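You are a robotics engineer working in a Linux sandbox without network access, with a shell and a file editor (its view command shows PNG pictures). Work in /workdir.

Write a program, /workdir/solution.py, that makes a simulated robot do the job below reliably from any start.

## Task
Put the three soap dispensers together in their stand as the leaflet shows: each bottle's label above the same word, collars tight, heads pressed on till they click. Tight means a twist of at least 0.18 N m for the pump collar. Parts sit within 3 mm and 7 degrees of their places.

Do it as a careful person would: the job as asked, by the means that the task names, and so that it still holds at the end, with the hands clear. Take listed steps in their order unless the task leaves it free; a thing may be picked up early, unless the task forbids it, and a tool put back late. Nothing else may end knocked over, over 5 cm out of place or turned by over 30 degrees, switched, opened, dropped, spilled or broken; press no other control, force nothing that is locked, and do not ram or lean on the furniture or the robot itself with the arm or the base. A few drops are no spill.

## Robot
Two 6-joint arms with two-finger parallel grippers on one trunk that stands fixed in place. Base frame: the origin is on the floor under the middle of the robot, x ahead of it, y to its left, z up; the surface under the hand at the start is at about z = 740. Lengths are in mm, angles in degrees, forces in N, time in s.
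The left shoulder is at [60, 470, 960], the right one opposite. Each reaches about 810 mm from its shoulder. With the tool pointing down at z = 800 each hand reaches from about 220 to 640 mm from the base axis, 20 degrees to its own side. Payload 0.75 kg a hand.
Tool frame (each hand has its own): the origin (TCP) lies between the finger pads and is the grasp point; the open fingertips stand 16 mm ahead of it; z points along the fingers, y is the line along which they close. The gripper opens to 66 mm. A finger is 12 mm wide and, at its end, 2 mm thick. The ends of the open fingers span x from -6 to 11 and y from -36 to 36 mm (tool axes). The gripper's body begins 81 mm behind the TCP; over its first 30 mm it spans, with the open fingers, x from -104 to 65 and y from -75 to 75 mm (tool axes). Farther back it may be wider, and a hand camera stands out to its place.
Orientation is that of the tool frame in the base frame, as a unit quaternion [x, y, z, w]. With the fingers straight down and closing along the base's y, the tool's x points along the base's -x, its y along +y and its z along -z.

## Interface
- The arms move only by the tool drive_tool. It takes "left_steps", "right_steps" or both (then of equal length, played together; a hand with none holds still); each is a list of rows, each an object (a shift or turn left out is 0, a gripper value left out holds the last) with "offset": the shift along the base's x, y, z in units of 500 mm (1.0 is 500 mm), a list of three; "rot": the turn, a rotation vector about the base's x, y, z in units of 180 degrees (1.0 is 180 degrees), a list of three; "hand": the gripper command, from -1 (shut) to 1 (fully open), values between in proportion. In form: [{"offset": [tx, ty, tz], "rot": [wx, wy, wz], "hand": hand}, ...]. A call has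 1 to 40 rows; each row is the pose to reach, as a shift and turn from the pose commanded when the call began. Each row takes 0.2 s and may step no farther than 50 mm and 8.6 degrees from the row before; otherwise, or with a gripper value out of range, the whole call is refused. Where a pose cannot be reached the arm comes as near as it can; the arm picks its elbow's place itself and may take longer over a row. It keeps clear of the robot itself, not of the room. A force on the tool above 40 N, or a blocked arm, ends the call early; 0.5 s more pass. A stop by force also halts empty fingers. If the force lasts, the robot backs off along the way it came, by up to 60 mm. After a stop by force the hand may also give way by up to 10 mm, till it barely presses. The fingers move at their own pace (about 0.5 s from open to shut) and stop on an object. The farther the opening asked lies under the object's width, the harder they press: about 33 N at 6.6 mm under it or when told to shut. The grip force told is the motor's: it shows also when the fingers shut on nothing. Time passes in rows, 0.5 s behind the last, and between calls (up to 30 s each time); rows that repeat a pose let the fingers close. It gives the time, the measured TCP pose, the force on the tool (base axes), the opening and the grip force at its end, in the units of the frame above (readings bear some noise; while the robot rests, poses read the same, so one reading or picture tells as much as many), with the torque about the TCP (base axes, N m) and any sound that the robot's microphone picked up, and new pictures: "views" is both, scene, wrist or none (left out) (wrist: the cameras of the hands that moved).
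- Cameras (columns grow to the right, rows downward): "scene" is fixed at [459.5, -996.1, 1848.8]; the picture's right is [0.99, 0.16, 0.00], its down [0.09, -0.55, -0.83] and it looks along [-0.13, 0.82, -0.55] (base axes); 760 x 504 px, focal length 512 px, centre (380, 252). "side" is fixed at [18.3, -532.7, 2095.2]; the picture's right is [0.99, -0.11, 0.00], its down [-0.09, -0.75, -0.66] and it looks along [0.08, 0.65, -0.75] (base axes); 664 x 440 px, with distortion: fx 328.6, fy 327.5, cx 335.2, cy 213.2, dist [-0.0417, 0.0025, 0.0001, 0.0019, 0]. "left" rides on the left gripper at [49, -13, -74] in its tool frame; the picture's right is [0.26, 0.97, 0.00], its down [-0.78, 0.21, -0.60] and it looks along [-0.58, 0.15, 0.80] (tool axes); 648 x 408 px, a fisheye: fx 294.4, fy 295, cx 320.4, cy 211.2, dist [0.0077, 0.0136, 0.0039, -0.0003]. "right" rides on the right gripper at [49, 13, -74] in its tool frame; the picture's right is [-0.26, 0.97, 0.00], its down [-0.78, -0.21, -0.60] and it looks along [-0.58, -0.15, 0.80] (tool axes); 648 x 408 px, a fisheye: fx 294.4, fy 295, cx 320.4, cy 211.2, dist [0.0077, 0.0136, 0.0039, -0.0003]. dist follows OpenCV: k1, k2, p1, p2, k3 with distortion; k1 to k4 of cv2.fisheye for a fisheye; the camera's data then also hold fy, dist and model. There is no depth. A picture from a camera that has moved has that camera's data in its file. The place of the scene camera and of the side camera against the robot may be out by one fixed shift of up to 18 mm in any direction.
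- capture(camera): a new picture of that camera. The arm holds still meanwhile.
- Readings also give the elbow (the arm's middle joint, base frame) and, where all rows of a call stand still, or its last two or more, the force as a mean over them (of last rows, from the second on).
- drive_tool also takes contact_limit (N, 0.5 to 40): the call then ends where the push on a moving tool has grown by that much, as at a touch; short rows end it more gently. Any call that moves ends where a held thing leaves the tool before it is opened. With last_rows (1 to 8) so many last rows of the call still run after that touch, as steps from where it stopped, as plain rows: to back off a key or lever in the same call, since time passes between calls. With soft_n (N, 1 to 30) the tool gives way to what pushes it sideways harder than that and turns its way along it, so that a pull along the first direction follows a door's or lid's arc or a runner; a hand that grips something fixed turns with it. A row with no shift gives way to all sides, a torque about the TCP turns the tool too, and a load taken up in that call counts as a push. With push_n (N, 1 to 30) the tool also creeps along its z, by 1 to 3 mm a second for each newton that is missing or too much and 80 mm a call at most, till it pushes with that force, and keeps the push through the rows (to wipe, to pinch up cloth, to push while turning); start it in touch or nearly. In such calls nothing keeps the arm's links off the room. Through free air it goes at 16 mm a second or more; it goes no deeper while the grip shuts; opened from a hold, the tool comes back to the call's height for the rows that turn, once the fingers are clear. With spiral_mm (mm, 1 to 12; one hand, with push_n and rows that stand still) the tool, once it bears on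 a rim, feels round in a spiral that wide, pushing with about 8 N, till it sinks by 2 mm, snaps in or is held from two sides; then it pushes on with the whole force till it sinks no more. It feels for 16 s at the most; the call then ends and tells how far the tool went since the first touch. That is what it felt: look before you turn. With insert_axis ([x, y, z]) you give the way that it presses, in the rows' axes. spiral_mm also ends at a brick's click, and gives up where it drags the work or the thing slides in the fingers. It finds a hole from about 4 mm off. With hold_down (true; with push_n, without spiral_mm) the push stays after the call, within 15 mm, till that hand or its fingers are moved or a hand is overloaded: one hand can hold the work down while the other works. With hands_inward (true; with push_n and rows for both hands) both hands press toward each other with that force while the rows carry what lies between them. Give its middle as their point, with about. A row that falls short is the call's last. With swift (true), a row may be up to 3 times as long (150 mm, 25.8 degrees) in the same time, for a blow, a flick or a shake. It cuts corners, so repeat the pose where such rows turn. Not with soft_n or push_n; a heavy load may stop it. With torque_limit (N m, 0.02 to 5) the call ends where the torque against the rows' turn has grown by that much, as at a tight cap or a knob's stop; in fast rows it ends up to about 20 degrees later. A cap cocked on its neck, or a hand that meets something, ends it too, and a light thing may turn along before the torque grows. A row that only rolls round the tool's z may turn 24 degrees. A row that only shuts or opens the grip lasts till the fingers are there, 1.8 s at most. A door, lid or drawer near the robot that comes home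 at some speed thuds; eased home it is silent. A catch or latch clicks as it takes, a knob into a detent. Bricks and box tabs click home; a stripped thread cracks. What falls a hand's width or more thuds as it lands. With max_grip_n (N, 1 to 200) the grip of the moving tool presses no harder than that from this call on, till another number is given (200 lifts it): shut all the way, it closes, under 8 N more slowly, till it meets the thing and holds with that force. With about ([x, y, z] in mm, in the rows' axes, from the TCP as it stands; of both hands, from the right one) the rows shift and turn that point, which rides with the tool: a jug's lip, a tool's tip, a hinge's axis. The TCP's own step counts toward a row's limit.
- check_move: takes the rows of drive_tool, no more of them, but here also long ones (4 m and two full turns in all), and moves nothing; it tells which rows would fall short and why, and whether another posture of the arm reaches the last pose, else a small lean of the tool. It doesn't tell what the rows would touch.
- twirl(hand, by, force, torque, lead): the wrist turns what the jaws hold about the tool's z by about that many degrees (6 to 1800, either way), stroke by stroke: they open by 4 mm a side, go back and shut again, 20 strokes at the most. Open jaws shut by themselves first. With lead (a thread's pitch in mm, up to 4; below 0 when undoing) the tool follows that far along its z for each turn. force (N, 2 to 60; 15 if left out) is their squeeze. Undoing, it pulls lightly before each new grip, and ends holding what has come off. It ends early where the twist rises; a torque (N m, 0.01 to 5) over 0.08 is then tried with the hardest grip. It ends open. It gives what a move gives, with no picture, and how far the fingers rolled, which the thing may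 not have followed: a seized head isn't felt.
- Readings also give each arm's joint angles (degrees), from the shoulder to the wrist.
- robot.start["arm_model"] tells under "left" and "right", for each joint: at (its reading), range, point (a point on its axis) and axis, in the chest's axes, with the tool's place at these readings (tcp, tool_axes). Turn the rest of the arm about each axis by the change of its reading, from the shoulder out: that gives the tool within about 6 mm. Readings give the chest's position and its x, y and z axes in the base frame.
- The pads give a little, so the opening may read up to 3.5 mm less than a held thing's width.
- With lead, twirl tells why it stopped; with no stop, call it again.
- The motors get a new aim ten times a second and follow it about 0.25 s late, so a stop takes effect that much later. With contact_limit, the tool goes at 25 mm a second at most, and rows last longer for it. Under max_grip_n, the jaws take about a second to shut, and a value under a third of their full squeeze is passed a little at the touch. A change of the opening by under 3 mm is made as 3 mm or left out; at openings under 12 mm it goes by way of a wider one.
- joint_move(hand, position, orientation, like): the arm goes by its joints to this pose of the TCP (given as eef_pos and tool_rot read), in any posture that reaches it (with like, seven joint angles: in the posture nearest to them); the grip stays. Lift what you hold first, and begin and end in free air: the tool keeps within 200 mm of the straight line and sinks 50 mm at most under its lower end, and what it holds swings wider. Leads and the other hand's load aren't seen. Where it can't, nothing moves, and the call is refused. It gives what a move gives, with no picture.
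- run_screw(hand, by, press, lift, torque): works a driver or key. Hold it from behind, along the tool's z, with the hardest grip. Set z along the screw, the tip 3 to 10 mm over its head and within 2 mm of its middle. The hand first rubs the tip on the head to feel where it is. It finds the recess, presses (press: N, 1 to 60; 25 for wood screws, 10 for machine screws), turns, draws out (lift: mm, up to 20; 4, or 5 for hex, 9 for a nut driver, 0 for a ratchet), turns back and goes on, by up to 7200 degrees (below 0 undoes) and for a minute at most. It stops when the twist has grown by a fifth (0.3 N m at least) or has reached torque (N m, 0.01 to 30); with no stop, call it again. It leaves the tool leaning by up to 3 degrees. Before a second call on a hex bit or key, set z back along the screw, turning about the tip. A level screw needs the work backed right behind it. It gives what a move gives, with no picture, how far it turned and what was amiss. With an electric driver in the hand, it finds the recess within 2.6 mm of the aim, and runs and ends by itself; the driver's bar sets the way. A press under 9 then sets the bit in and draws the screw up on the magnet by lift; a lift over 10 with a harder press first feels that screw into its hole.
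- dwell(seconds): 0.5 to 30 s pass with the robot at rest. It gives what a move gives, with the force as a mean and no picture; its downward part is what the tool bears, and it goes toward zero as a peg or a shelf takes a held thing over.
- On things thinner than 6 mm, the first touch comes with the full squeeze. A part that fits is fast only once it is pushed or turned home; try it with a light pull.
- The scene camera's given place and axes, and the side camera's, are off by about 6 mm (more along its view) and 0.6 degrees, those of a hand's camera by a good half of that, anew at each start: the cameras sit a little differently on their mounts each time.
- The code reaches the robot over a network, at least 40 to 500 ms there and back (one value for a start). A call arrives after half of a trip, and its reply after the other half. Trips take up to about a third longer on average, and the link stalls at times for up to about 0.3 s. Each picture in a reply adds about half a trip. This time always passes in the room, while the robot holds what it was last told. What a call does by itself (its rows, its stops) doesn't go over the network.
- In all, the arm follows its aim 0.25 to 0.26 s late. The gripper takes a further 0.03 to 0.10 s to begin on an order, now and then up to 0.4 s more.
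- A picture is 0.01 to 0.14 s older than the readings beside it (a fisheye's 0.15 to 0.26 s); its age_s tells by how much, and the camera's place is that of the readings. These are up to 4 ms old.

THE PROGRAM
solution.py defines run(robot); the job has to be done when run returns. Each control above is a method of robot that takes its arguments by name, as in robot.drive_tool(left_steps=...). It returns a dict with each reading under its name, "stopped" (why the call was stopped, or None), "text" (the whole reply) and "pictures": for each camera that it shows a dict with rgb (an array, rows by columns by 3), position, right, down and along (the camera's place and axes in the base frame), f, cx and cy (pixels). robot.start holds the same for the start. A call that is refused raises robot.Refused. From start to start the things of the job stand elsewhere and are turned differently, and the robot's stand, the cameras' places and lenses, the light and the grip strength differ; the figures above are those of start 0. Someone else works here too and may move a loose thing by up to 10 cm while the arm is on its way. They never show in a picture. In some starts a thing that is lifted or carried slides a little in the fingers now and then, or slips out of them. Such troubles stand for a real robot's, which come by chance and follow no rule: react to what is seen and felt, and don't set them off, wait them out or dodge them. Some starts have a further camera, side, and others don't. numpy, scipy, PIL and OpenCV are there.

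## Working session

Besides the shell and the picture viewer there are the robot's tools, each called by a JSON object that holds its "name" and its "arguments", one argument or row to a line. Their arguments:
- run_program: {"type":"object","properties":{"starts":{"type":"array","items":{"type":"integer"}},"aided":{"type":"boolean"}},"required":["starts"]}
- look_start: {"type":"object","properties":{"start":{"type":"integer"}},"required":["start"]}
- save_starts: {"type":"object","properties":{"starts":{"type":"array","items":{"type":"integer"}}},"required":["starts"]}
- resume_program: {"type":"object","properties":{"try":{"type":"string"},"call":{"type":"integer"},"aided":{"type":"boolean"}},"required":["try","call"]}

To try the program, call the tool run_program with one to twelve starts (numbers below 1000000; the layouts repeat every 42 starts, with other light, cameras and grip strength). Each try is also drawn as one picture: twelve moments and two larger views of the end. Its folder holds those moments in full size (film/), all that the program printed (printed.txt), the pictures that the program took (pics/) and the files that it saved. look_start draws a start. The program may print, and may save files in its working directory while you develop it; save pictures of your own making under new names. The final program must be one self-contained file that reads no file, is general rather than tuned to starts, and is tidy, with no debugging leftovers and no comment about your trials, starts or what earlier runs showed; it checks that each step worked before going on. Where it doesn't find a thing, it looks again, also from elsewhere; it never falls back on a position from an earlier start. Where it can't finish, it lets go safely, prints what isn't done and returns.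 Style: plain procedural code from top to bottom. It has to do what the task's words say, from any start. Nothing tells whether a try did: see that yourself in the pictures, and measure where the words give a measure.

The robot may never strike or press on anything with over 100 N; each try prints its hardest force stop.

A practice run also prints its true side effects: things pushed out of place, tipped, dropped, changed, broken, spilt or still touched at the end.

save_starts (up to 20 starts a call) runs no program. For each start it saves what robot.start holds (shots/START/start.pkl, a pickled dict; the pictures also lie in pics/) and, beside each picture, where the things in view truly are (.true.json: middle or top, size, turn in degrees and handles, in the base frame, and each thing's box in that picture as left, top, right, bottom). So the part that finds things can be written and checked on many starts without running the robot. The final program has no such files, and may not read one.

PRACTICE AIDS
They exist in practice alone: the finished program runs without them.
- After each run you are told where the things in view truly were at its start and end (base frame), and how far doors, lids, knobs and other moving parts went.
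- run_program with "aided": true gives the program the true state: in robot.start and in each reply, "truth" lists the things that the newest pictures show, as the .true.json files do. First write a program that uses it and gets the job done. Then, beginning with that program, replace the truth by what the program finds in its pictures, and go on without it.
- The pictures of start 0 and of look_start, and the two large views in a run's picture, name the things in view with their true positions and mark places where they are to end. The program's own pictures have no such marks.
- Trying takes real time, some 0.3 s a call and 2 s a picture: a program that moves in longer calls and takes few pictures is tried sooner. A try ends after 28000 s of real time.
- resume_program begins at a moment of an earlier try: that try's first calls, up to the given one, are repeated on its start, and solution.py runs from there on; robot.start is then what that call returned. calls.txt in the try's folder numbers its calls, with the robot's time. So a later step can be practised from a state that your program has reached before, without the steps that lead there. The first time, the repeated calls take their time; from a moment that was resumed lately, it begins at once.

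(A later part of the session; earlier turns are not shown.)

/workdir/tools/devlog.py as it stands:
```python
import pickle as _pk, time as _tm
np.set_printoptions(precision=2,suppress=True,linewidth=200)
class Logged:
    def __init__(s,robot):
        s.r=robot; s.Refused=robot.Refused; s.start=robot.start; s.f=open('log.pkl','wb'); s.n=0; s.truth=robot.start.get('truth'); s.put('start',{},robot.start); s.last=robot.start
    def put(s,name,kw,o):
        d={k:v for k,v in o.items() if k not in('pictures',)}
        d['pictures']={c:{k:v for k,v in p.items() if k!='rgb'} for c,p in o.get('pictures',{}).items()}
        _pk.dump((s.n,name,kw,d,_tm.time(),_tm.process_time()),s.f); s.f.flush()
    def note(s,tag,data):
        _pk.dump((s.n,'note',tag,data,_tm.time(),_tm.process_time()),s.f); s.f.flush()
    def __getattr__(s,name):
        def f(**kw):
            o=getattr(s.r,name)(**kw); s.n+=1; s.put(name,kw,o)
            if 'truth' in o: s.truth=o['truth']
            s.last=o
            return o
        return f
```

```bash
cd /workdir && sed -n '/FIT bottleg \[513/,/FIT bottleb/p' runs/020_start1092/dev.txt | cut -c1-170; sed -n '/RELAY bottleg/,/searched 20 cpu 105/p' runs/020_start1109/dev.txt | cut -c1-190 | head -70; sed -n '/RELAY spring \[402/,/searched/p' runs/020_start1124/dev.txt | cut -c1-170
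```

```text
108 440s FIT bottleg [513.9 263.7 745.9] yaw -119 tilt 0 ('T', [515, 253], -31.0, 0, [752.0, 859.0]) s0.57 pocket 1 left cost 19 grip 90/12 cpu 58
109 446s     pick bottle d [ 0.  -0.1 -0.5] [ 0.   0.  -0.1] s0.54/190 ('T', [515, 253], -31.0, 0, [752.0, 859.0])
111 451s     grip 48.8 True
112 456s    trim left [ -2.6   1.  -12.6] 8
112 456s     look_at_load bottle d [-0.6  0.8 -0. ] [ 0.8  0.6 -0.6] s0.61/173 ('T', [317, -76], -91.0, 2, [789.0, 897.0])
112 456s     look_at_seat stand d [0.  0.1 1.2] [0. 0. 0.] s0.54/40 ('T', [321, -53], -90.0, 0, [752.0, 786.0])
113 458s     carry 798 [ 3.9 -2.7 11.6]
114 460s     carry 786 [ 2.8 -2.4 11.8]
115 462s     carry 786 [ 2.7 -1.9 10.6]
116 463s     look_at_load bottle d [-0.2 -0.1 -0.1] [ 0.1  0.2 -0.2] s0.60/174 ('T', [322, -53], -90.0, 1, [802.0, 910.0])
117 465s     carry 786 [ 3.5 -0.3  7. ]
118 466s     carry 786 [ 3.4 -0.2  6.7]
119 468s     look_at_load bottle d [-0.2 -0.2 -0.1] [-0.   0.1  0.1] s0.61/174 ('T', [322, -51], -90.0, 1, [798.0, 906.0])
120 469s     carry 786 [2.5 0.  7.2]
121 471s     carry 786 [ 1.4 -0.8  7.1]
122 472s     look_at_load bottle d [ 0.1  0.1 -0. ] [ 0.1 -0.1 -0.1] s0.61/174 ('T', [322, -51], -90.0, 1, [798.0, 907.0])
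123 474s     carry 786 [2.9 0.1 7.6]
124 475s     carry 786 [ 3.7 -2.2  9.8]
125 476s     look_at_load bottle d [-0.1  0.1  0.1] [-0.  -0.  -0.2] s0.60/174 ('T', [323, -54], -90.0, 2, [800.0, 910.0])
130 483s     carry 786 [2.2 2.1 0.3]
131 486s     carry 762 [ 1.4 -3.1 14.2]
132 487s     carry 786 [3.2 0.5 0.9]
133 489s     look_at_load bottle d [-0.2  0.   0.1] [ 0.   0.1 -0.1] s0.63/174 ('T', [324, -51], -90.0, 1, [792.0, 900.0])
133 489s ## Trying again, as the bottle does not go onto its seat.
133 489s PUT BACK left
135 495s    trim left [ 2.3  0.3 12.9] 1
136 499s     carry 747 [ 1.5  0.  -0.6]
138 502s     set_down bottle d [ 1.5  0.7 -0.8] [0.  0.  0.8] s0.54/198 ('T', [517, 254], -30.0, 0, [752.0, 859.0])
138 502s     label blue [ 0.79 -3.78 -1.46  0.  ]
138 502s     label green [ 3.28 -0.44  0.   -1.4 ]
138 502s FIT bottleg [515.4 264.3 745.8] yaw -119 tilt 0 ('T', [517, 254], -30.0, 0, [752.0, 859.0]) s0.54 pocket 1 left cost 31 grip -0/-12 cpu 60
139 508s     pick bottle d [ 0.3 -0.5 -0.5] [ 0.   0.  -1.4] s0.64/190 ('T', [517, 254], -30.0, 0, [752.0, 859.0])
141 512s     grip 48.8 True
142 518s     look_at_load bottle d [-0.1 -0.8  0.3] [-0.4  0.1  0.1] s0.59/189 ('T', [291, -53], -90.0, 1, [798.0, 906.0])
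142 518s     look_at_seat stand d [ 0.4 -0.8 -1. ] [ 0.   0.  -0.2] s0.60/143 ('T', [321, -53], -90.0, 0, [752.0, 786.0])
143 520s     carry 797 [ 0.8  0.4 -1.3]
148 526s     carry 785 [ 0.6  0.9 -0.9]
149 529s     carry 761 [ 0.1 -0.3 -1.8]
151 533s     inspect bottle d [ 0.3  0.5 -0.6] [0. 0. 0.] s0.59/167 ('T', [321, -52], -90.0, 0, [764.0, 871.0])
151 533s     inspect bottle d [-0.2 -0.7  0.6] [-0.8  0.6  0.5] s0.62/169 ('T', [321, -52], -90.0, 0, [764.0, 871.0])
151 533s     inspect bottle d [-4.3 -0.8  0.2] [-0.9  3.   0.1] s0.61/169 ('T', [321, -52], -90.0, 0, [764.0, 871.0])
151 533s     label blue [ 0.79 -3.78 -1.46  0.  ]
151 533s FIT bottleb [609.  363.5 745.5] yaw 108 tilt 0 ('T', [611, 353], -168.0, 0, [752.0, 859.0]) s0.54 pocket 0 left cost 10 grip 180/0 cpu 61
63 286s RELAY bottleg [639.4 189.  818.1] yaw -0 tilt 135 ('T', [612, 185], 180.0, 45, [739.0, 850.0]) s0.64 left cost 179 grip -180/-80 to [ 457. -118.  755.] lean 10 cpu 81
65 301s     pick bottle d [ 0.   0.3 -0.5] [0.4 0.9 0.3] s0.65/121 ('T', [612, 185], 180.0, 45, [739.0, 850.0])
67 306s     grip 49.3 True
68 313s     look_at_load bottle d [-0.9  1.5  0.1] [0.5 0.5 0.4] s0.47/165 ('T', [452, -127], 89.0, 168, [778.0, 893.0])
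68 313s     look_at_load bottle d [-0.8  1.5  0.2] [0.3 0.5 0.5] s0.47/165 ('T', [452, -127], 89.0, 168, [778.0, 893.0])
68 313s     look_at_load bottle d [-0.9  1.5  0.2] [0.3 0.5 0.6] s0.47/164 ('T', [452, -127], 89.0, 168, [778.0, 893.0])
69 316s     carry 758 [ 0.9 -4.2 10.9]
71 320s     set_down bottle d [ 1.3 -0.2  0.7] [ 0.   0.  -1.6] s0.28/204 ('T', [455, -121], 90.0, 180, [752.0, 859.0])
71 320s LOOK AGAIN [array([ 459.26, -128.12,  804.98])]
76 346s looked [ 459.26 -128.12  750.78] [('right', 275), ('right', 274), ('left', 375)]
76 346s pose [ 465.  -112.5] ['bottle'] 1 bottle [ 457.3 -114.9  750.6] yaw 20 tilt 0 merit 0.35 score 0.22
76 346s pose [ 465.  -112.5] ['bottle'] 4 bottle [ 458.5 -118.1  858.6] yaw -88 tilt 179 merit 0.77 score 0.67
79 361s looked [ 458.23 -117.66  805.13] [('left', 204), ('right', 206)]
79 361s pose [ 458.23 -117.66] ['bottle'] 1 bottle [ 460.8 -117.3  750.3] yaw 11 tilt 0 merit 0.42 score 0.30
79 361s pose [ 458.23 -117.66] ['bottle'] 4 bottle [ 458.  -118.2  858.3] yaw -91 tilt 179 merit 0.77 score 0.66
79 361s searched 20 cpu 87
79 361s     label blue [ 0.65 -1.27 -3.02  0.  ]
79 361s     label orange [ 0.89 -2.06 -1.63 -0.52]
79 361s RELAY bottleg [ 458.  -118.2  858.3] yaw 179 tilt 179 ('T', [455, -121], 90.0, 180, [752.0, 859.0]) s0.66 left cost 189 grip -90/-120 to [456. 489. 779.] lean 100 cpu 91
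81 378s     pick bottle d [-0.   0.1 -0.7] [-0.5  0.3 -0.9] s0.74/127 ('T', [455, -121], 90.0, 180, [752.0, 859.0])
83 382s     grip 49.3 True
84 390s     look_at_load bottle d [-1.7 -1.6  0.5] [ 0.3  0.2 -0.7] s0.14/84 ('T', [377, 484], -179.0, 111, [772.0, 858.0])
84 390s     look_at_load bottle d [-12.4   0.8  17.8] [  1.1 -12.6   1.1] s0.26/76 ('T', [377, 484], -179.0, 111, [772.0, 858.0])
84 390s     look_at_load bottle d [-9.7 -0.3 24.2] [  1.7 -16.1   0.4] s0.26/48 ('T', [377, 484], -179.0, 111, [772.0, 858.0])
84 390s ## Trying again, as the bottle does not show between the fingers as it should.
84 390s PUT BACK left
87 397s     carry 781 [0.6 0.7 4.8]
89 400s     set_down bottle d [ 25.4 -70.4   0.5] [ 0.  -0.  -0.3] s0.15/133 ('T', [396, 343], -162.0, 0, [752.0, 859.0])
89 400s LOOK AGAIN [array([428.64, 416.4 , 770.07])]
92 412s looked [428.64 416.4  750.78] [('left', 276), ('left', 317), ('left', 276)]
92 412s pose [365. 485.] ['bottle'] 1 bottle [359.5 477.6 738.8] yaw 68 tilt 0 merit 0.32 score 0.21
92 412s pose [365. 485.] ['bottle'] 4 bottle [421.4 487.7 765. ] yaw 31 tilt 91 merit 0.76 score 0.62
94 421s looked [368.04 484.73 764.31] [('left', 207), ('left', 207)]
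94 421s pose [368.04 484.73] ['bottle'] 1 bottle [383.3 487.2 738.2] yaw -9 tilt 0 merit 0.32 score 0.22
94 421s pose [368.04 484.73] ['bottle'] 4 bottle [420.6 487.4 763.9] yaw 158 tilt 90 merit 0.74 score 0.60
94 421s searched 20 cpu 95
94 421s     label blue [ 0.65 -1.27 -3.02  0.  ]
94 421s     label orange [ 0.89 -2.06 -1.63 -0.52]
94 421s RELAY bottleg [420.6 487.4 763.9] yaw 158 tilt 90 ('T', [370, 483], -177.0, 90, [740.0, 790.0]) s0.60 left cost 148 grip -178/-90 to [523. 536. 779.] lean 100 cpu 99
95 432s     pick bottle d [ 0.1 -0.2  0.4] [-1.1 -1.1 -0.3] s0.61/196 ('T', [370, 483], -177.0, 90, [740.0, 790.0])
97 436s     grip 49.3 True
98 440s     look_at_load bottle d [0.2 0.5 0.9] [ 0.2 -0.1  0.1] s0.65/163 ('T', [473, 525], -167.0, 99, [783.0, 850.0])
98 440s     look_at_load bottle d [-0.2  0.   1.1] [1.1 0.6 0.4] s0.66/161 ('T', [473, 525], -167.0, 99, [783.0, 850.0])
98 440s     look_at_load bottle d [-0.   0.6  0.6] [0.8 0.5 0.5] s0.66/163 ('T', [473, 525], -167.0, 99, [783.0, 850.0])
99 443s     carry 781 [-1.1  0.1 -0.2]
101 447s     set_down bottle d [ 7.9  0.5 -1.2] [-0.   0.   0.2] s0.40/196 ('T', [482, 525], -173.0, 90, [740.0, 790.0])
101 447s LOOK AGAIN [array([478.92, 528.63, 768.55])]
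104 460s looked [478.92 528.63 750.78] [('left', 276), ('left', 275), ('left', 316)]
104 460s pose [482.5 530. ] ['bottle'] 1 bottle [476.5 527.3 738.7] yaw 6 tilt 0 merit 0.31 score 0.20
104 460s pose [482.5 530. ] ['bottle'] 4 bottle [531.9 535.  764.2] yaw -43 tilt 90 merit 0.72 score 0.58
106 470s looked [478.86 527.67 764.  ] [('left', 206), ('left', 205)]
106 470s pose [478.86 527.67] ['bottle'] 1 bottle [485.9 531.5 739.2] yaw -2 tilt 0 merit 0.28 score 0.18
106 470s pose [478.86 527.67] ['bottle'] 4 bottle [531.8 535.3 764. ] yaw -27 tilt 90 merit 0.71 score 0.57
106 470s searched 20 cpu 105
106 470s RELAY bottleg [531.8 535.3 764. ] yaw -27 tilt 90 ('T', [482, 525], -173.0, 90, [740.0, 790.0]) s0.57 left cost 124 grip 180/-80 to [ 457. -118.  755.] lean 10 cpu 109
107 485s     pick bottle d [ 0.9 -0.7  0.5] [-1.1 -1.2 -0.9] s0.61/196 ('T', [482, 525], -173.0, 90, [740.0, 790.0])
109 489s     grip 49.3 True
110 496s     look_at_load bottle d [-0.8  0.7 -0. ] [-0.3  0.5 -0. ] s0.67/164 ('T', [451, -131], 88.0, 9, [794.0, 908.0])
110 496s     look_at_load bottle d [-0.9  0.7  0. ] [-0.4  0.6 -0.1] s0.67/164 ('T', [451, -131], 88.0, 9, [794.0, 908.0])
110 496s     look_at_load bottle d [-0.9  0.7  0.1] [-0.4  0.6 -0.1] s0.67/164 ('T', [451, -131], 88.0, 9, [794.0, 908.0])
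111 500s     carry 757 [ 0.2  1.2 -2.1]
113 503s     set_down bottle d [-0.3 10.1 -0.2] [-0.   0.  -0.4] s0.67/205 ('T', [455, -121], 88.0, 0, [752.0, 859.0])
113 503s     label blue [ 0.65 -1.27 -3.02  0.  ]
113 503s     label orange [ 0.89 -2.06 -1.63 -0.52]
115 514s looked [ 457.61 -117.11  805.6 ] [('right', 218)]
115 514s     label green [ 0.   -3.1  -2.05 -0.6 ]
115 514s FIT bottleb [395.2 345.5 750.9] yaw 112 tilt 0 ('T', [396, 343], -162.0, 0, [752.0, 859.0]) s0.69 pocket 0 left cost 60 grip -90/35 cpu 110
117 521s     pick bottle d [-0.8 -0.2 -0.7] [ 0.   0.  -2.3] s0.66/140 ('T', [396, 343], -162.0, 0, [752.0, 859.0])
119 526s     grip 49.3 True
120 532s     look_at_load bottle d [-0.2 -2.  -1.3] [-1.5  0.3  0.4] s0.69/149 ('T', [298, -166], 89.0, 2, [799.0, 908.0])
25 141s RELAY spring [402.5  67.7 755.2] yaw 0 tilt 0 ('T', [401, 71], -176.0, 0, [752.0, 768.0]) s0.55 left cost 0 grip -60/0 to [552. 487. 751.] lean 0 cpu 36
26 146s     pick spring d [ 0.  -6.1 -0.3] [0. 0. 0.] s0.57/126 ('T', [404, 25], -178.0, 0, [752.0, 768.0])
28 150s     grip 0.0 False
30 153s ## Trying again, as the spring did not come between the fingers.
30 153s LOOK AGAIN [array([402.59,  61.63, 762.63])]
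34 168s looked [402.59  61.63 751.46] [('left', 278), ('right', 282), ('right', 281)]
34 168s pose [407.5  -7.5] ['spring'] 2 spring [407.2  -7.3 752.4] yaw 31 tilt 0 merit 0.59 score 0.41
34 168s pose [ 295. -135.] ['spring'] 2 - merit 0.00 score 0.00
34 168s pose [277.5 -72.5] ['spring'] 2 - merit 0.00 score 0.00
34 168s pose [ 280. -140.] ['spring'] 2 - merit 0.00 score 0.00
34 168s pose [ 280.  -127.5] ['spring'] 2 - merit 0.00 score 0.00
34 168s pose [342.5 337.5] ['spring'] 2 spring [340.2 342.6 755.8] yaw -7 tilt 0 merit 0.31 score 0.26
34 168s pose [ 637.5 -245. ] ['spring'] 2 - merit 0.00 score 0.00
34 168s pose [642.5   7.5] ['spring'] 2 - merit 0.00 score 0.00
34 168s pose [582.5  37.5] ['spring'] 2 - merit 0.00 score 0.00
34 168s pose [257.5 -50. ] ['spring'] 2 - merit 0.00 score 0.00
34 168s pose [ 665. -255.] ['spring'] 2 - merit 0.00 score 0.00
34 168s pose [282.5  -7.5] ['spring'] 2 spring [278.4 -11.9 751.2] yaw 4 tilt 0 merit 0.20 score 0.15
34 168s pose [ 405. -260.] ['spring'] 2 - merit 0.00 score 0.00
34 168s pose [282.5 145. ] ['spring'] 2 spring [284.5 141.5 750. ] yaw 0 tilt 0 merit 0.32 score 0.27
34 168s pose [587.5   2.5] ['spring'] 2 - merit 0.00 score 0.00
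36 178s looked [407.5   -7.5  759.46] [('right', 149), ('right', 151)]
36 178s pose [407.5  -7.5] ['spring'] 2 spring [407.1  -6.7 752. ] yaw 0 tilt 0 merit 0.64 score 0.45
36 178s pose [407.5  -7.5] ['spring'] 7 spring [407.2  -6.7 752.1] yaw 0 tilt 0 merit 0.63 score 0.45
36 178s searched 20 cpu 42
```

```bash
cd /workdir; ls; wc -l src/*.py; cat tools/build.sh; ls runs | tail -5; ls exp tools
```

```text
__pycache__
exp
pics
runs
shots
solution.py
src
src_old1
src_old2
src_old3
src_old4
src_old5
src_old6
start0
tools
view
   107 src/a_kin.py
   209 src/b_motion.py
   173 src/c_camera.py
   181 src/d_shapes.py
   157 src/e_room.py
   188 src/f_plan.py
   312 src/g_find.py
   186 src/h_search.py
   411 src/i_handle.py
   120 src/j_stand.py
    65 src/k_run.py
  2109 total
#!/bin/bash
# usage: build.sh expfile
cd /workdir; cat src/*.py tools/devlog.py exp/dev.py "$@" > solution.py; python -m py_compile solution.py && wc -l solution.py
020_start1120
020_start1123
020_start1124
020_start1127
020_start1128
exp:
common.py
dev.py
e1.py
e2.py
e3.py
e4.py
e5.py
e6.py
e7.py
p1.py
r1.py

tools:
an1.py
an2.py
anch.py
anom.py
base0.py
build.sh
cal008.pkl
cal1.py
cal2.py
cal3.py
calls.py
cam0.py
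devlog.py
dims.py
fitk.py
h.py
kin.py
kin0.py
load.py
mkscenes.py
mock.py
mock0.py
mont.py
rows.py
servo.py
sfm.py
slk.py
slkfit.py
sub.py
t1.py
t10.py
t11.py
t12.py
t13.py
t14.py
t15.py
t2.py
t3.py
t4.py
t5.py
t6.py
t7.py
t8.py
t9.py
tab.py
tab2.py
tips.py
```

```bash
cd /workdir; cat src/a_kin.py src/b_motion.py
```

```text
import itertools

import numpy as np
import cv2
from scipy import ndimage
from scipy.spatial.transform import Rotation

cv2.setNumThreads(1)

# ---------------------------------------------------------------- arm geometry

HANDS = ('left', 'right')
SIDE = {'left': -1, 'right': 1}
OTHER = {'left': 'right', 'right': 'left'}
UP = np.array([0., 0., 1.])
DOWN = np.diag([-1., 1., -1.])
JOINT_LOW = np.array([-120, -95, 24, -165, 14, -168.])
JOINT_HIGH = np.array([120, 70.5, 148, 165, 121, 168.])
WRIST_TO_TCP = 199.75
S = {}


class Trouble(Exception):
    pass


def unit(v):
    v = np.asarray(v, float)
    return v / (np.linalg.norm(v, axis=-1, keepdims=True) + 1e-12)


def norm(v):
    return np.linalg.norm(v, axis=-1)


def wrap(angle):
    return (angle + 180) % 360 - 180


def rot_z(angle):
    c, s = np.cos(np.radians(angle)), np.sin(np.radians(angle))
    return np.array([[c, -s, 0], [s, c, 0], [0, 0, 1]])


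def rot_y(angle):
    c, s = np.cos(np.radians(angle)), np.sin(np.radians(angle))
    return np.array([[c, 0, s], [0, 1, 0], [-s, 0, c]])


def rot(vector):
    return cv2.Rodrigues(np.radians(np.asarray(vector, float)))[0]


def rotvec(R):
    return Rotation.from_matrix(R).as_rotvec(degrees=True)


def heading(v):
    return np.degrees(np.arctan2(v[1], v[0]))


def tool_frame(yaw, tilt=0.):
    """Fingers down; the camera looks toward yaw and the fingers lean that way by tilt."""
    return rot_z(yaw) @ rot_y(-tilt) @ DOWN


def shoulder(hand):
    return np.array([60., -470. * SIDE[hand], 960.])


def links(hand, q):
    """Elbow, wrist, TCP and the frames that carry the six joint axes."""
    s = SIDE[hand]
    R1 = rot_z(s * q[0])
    elbow = shoulder(hand) + R1 @ rot_y(q[1]) @ [60., 0., 300.]
    R3 = R1 @ rot_y(q[1] + q[2])
    wrist = elbow + 300 * R3[:, 2]
    R4 = R3 @ rot_z(s * q[3])
    R6 = R4 @ rot_y(q[4]) @ rot_z(s * q[5])
    axes = np.array([s * UP, R1[:, 1], R1[:, 1], s * R3[:, 2], R4[:, 1], s * R6[:, 2]])
    return elbow, wrist, wrist + WRIST_TO_TCP * R6[:, 2], R6, axes


def forward(hand, q):
    return links(hand, q)[2:4]


def jacobian(hand, q, point):
    """Shift of a point on the tool (mm) and turn of the tool (degrees) per degree of each joint."""
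    elbow, wrist, _, _, axes = links(hand, q)
    pivots = np.array([shoulder(hand), shoulder(hand), elbow, wrist, wrist, wrist])
    return np.vstack([np.cross(axes, point - pivots).T * np.pi / 180, axes.T])


def inverse(hand, p, R):
    s = SIDE[hand]
    w = p - WRIST_TO_TCP * R[:, 2] - shoulder(hand)
    upper, crank = np.hypot(60, 300), np.degrees(np.arctan2(60, 300))
    c = (w @ w - upper ** 2 - 300 ** 2) / (600 * upper)
    if abs(c) > 1:
        return None
    bend = np.arccos(c)
    lean = np.degrees(np.arctan2(np.hypot(w[0], w[1]), w[2]) - np.arctan2(300 * np.sin(bend), upper + 300 * c))
    M = (rot_z(heading(w)) @ rot_y(lean + np.degrees(bend))).T @ R
    return np.array([s * heading(w), lean - crank, np.degrees(bend) + crank, s * heading(M[:, 2]),
                     np.degrees(np.arccos(np.clip(M[2, 2], -1, 1))), s * heading([-M[2, 0], M[2, 1]])])



# ---------------------------------------------------------------- moving the arms

# Degrees that each joint gives under one N m.
GIVE = np.array([.18, .18, .16, .55, .55, .55])
TIP = np.array([3., 0., 16.])


def take(reply):
    """Keep a reply's readings and hand pictures."""
    S['reply'] = reply
    S['snaps'] += 'snap' in reply.get('text', '').partition('heard')[2]
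    for hand in HANDS:
        R = Rotation.from_quat(reply[hand + '_tool_rot']).as_matrix()
        q = inverse(hand, np.array(reply[hand + '_eef_pos']), R)
        if q is not None:
            S['q'][hand] = q
        if hand in reply.get('pictures', {}):
            keep_view(hand, reply['pictures'][hand])
    return reply


def pose(hand):
    return forward(hand, S['q'][hand] + S['offset'][hand])


def place_of(hand, point=TIP):
    p, R = pose(hand)
    return p + R @ point


def opening(hand):
    return S['reply'][hand + '_opening']


def joints_for(hand, p, R, point=TIP, margin=0.):
    """Joint readings that bring a point of the tool to p, or None where the arm can't."""
    q = inverse(hand, p - R @ point, R)
    if q is None:
        return None
    q = q - S['offset'][hand]
    return q if np.all((q > JOINT_LOW + margin) & (q < JOINT_HIGH - margin)) else None


def sag_and_friction(hand, q):
    """How far each joint's command has to lead it to bear the arm's weight, and how much more to move it."""
    arm, tool = (np.degrees(jacobian(hand, q, point)[2]) / 500 for point in links(hand, q)[1:3])
    sag = arm * [0, 1.15, .69, 0, 0, 0] + (tool - arm) * [0, 0, .22, 1.36, .53, 0]
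    return sag, np.array([.12, max(.3, .95 * abs(arm[1]) - .1), .38, .1, .14, .15])


def guess_aim(hand):
    """Where the command lies isn't told. At first, and after a move that was cut short, it is taken from the readings."""
    S['aim'][hand] = S['q'][hand] + sag_and_friction(hand, S['q'][hand])[0]
    S['trims'][hand] = 0


def trim_aim(hand, goal):
    """What the tool missed a goal by in free air tells how its command differs from the one reckoned."""
    (p, R), (goal_p, goal_R), (aim_p, aim_R) = (forward(hand, q) for q in (S['q'][hand], goal, S['aim'][hand]))
    S['trims'][hand] = count = 1 if norm(p - goal_p) > 10 else min(S['trims'][hand] + 1, 8)
    aim = inverse(hand, aim_p + (p - goal_p) / count, aim_R @ rot(rotvec(goal_R.T @ R) / count))
    S['aim'][hand] = S['aim'][hand] if aim is None else aim


def play(aims, gaps, **options):
    """Send commanded postures as rows, with an opening for each row (None holds it)."""
    for hand, postures in aims.items():
        p0, R0 = forward(hand, S['aim'][hand])
        options[hand + '_steps'] = rows = []
        for q, gap in zip(postures, gaps):
            p, R = forward(hand, q)
            rows.append({'offset': ((p - p0) / 500).tolist(), 'rot': (rotvec(R @ R0.T) / 180).tolist()})
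            if gap is not None:
                rows[-1]['hand'] = float(np.clip(gap / 33 - 1, -1, 1))
    try:
        reply = take(S['robot'].drive_tool(**options))
    except S['robot'].Refused as why:
        for hand in aims:
            guess_aim(hand)
        raise Trouble('a move was refused: %s' % why)
    reply['whole'] = not reply['stopped'] and 'out of reach' not in reply['text']
    for hand, postures in aims.items():
        S['aim'][hand] = postures[-1]
        if not reply['whole']:
            guess_aim(hand)
    return reply


def unhindered(reply):
    if reply['stopped']:
        raise Trouble('a move ended early: %s' % reply['stopped'])


def drive(paths, gap=None, late=False, **options):
    """Play joint paths, leading each joint by its sag and friction. Late: the fingers move only at the end."""
    count = max(len(path) for path in paths.values())
    aims = {}
    for hand, path in paths.items():
        last, aims[hand] = S['q'][hand], []
        sag = sag_and_friction(hand, last)[0]
        strain = S['aim'][hand] - last - sag
        for q in list(path) + [path[-1]] * (count - len(path)):
            sag, friction = sag_and_friction(hand, q)
            step = q - last
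            most = np.minimum(12 * abs(step), 1.2) * (abs(step) > 1e-3)
            strain = strain + np.clip(friction * np.sign(step) - strain, -most, most)
            aims[hand].append(q + sag + strain)
            last = q
    return play(aims, [None if late else gap] * (count - 1) + [gap], **options)


def paced(hand, joints_at, speed):
    """Rows along a way (share 0 to 1) that start and end gently and keep within a row's limits."""
    for count in range(1, 39):
        share = np.arange(count + 1) / count
        share = share - .75 * np.sin(2 * np.pi * share) / (2 * np.pi)
        path = [joints_at(s) for s in share]
        if any(q is None for q in path):
            return None
        frames = [forward(hand, q) for q in path]
        if all(norm(a[0] - b[0]) < speed and norm(rotvec(a[1] @ b[1].T)) < 6.5 for a, b in zip(frames, frames[1:])):
            return path[1:]
    return []


def swing_path(hand, goal, speed):
    """By the joints, but with the fingertips never under the lower end."""
    start = S['q'][hand]
    heights = [forward(hand, q)[0][2] for q in (start, goal)]

    def joints_at(share):
        q = start + share * (goal - start)
        p, R = forward(hand, q)
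        level = inverse(hand, p + UP * max(0, np.interp(share, [0, 1], heights) - p[2]), R)
        return q if level is None else level
    return paced(hand, joints_at, speed)


def swing(goals, speed=34, **options):
    paths = {hand: swing_path(hand, q, speed) for hand, q in goals.items()}
    if not all(paths.values()):
        swing({hand: (S['q'][hand] + q) / 2 for hand, q in goals.items()}, speed)
        return swing(goals, speed, **options)
    return drive({hand: path + path[-1:] for hand, path in paths.items()}, **options)


def line_path(hand, p, R, point, speed):
    p0, R0 = place_of(hand, point), pose(hand)[1]
    turn = rotvec(R @ R0.T)
    return paced(hand, lambda s: joints_for(hand, p0 + s * (p - p0), rot(s * turn) @ R0, point, -6), speed)


def slide(hand, p, R, point=TIP, speed=25, **options):
    """A point of the tool goes straight to p."""
    path = line_path(hand, p, R, point, speed)
    if not path:
        raise Trouble('the %s arm has no straight way there' % hand)
    return drive({hand: path + path[-1:]}, **options)


def settle(hand, p, R, point=TIP, across=.7, along=1.5, tries=5):
    """Small corrections. The shoulder sticks and jumps, so the other joints make them where they can."""
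    for _ in range(tries):
        here, now = place_of(hand, point), pose(hand)[1]
        miss, turn = p - here, rotvec(R @ now.T)
        if norm(miss[:2]) < across and abs(miss[2]) < along and norm(turn) < 1.8:
            return True
        weight = np.array([2 / across, 2 / across, 2 / along, 1, 1, 1])
        J = jacobian(hand, S['q'][hand] + S['offset'][hand], here) * weight[:, None]
        wanted, best = np.r_[miss, turn] * weight, None
        for held, cost in (([], 4.), ([1], 1.), ([1, 2], 0.)):
            free = J.copy()
            free[:, held] = 0
            step = np.linalg.solve(free.T @ free + .05 * np.eye(6), free.T @ wanted)
            cost += norm(free @ step - wanted) ** 2
            if best is None or cost < best[0]:
                best = cost, step
        drive({hand: [S['q'][hand] + np.clip(best[1], -1.5, 1.5)] * 2})
    return norm((p - place_of(hand, point))[:2]) < across


def hold_still(hand, gap=None, firm=1., **options):
    """Take the strain out of the arm, but for a share of what friction holds; then open or shut the fingers."""
    sag, friction = sag_and_friction(hand, S['q'][hand])
    start, rest = S['aim'][hand], S['q'][hand] + sag
    eased = rest + np.clip(start - rest, -firm * friction, firm * friction)
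    strain = abs(eased - start).max()
    postures = [*np.linspace(start, eased, 2 + int(strain / 2))[1:]] + [eased] * (1 + (strain > .3))
    return play({hand: postures}, [None] * (len(postures) - 1) + [gap], **options)


def bear_down(hand, force, point, depth=0., **options):
    """Press a point of the tool straight down: each joint is led by as much as it gives under that force."""
    here, R = place_of(hand, point), pose(hand)[1]
    q = joints_for(hand, here - depth * UP, R, point, -20)
    torque = -force * np.degrees(jacobian(hand, q + S['offset'][hand], here)[2]) / 1000
    sag, friction = sag_and_friction(hand, q)
    goal = q + sag + GIVE * torque + friction * np.clip(torque, -1, 1)
    postures = np.linspace(S['aim'][hand], goal, 2 + int(force / 6))[1:]
    return play({hand: [*postures, goal]}, [None] * (len(postures) + 1), **options)


def roll(hand, angle, step=22, **options):
    """Turn the last joint alone, clockwise as the tool looks."""
    start, count = S['aim'][hand], int(abs(angle) / step) + 1
    postures = np.linspace(start, start + [0, 0, 0, 0, 0, SIDE[hand] * angle], count + 1)[1:]
    return play({hand: postures}, [None] * count, **options)
```

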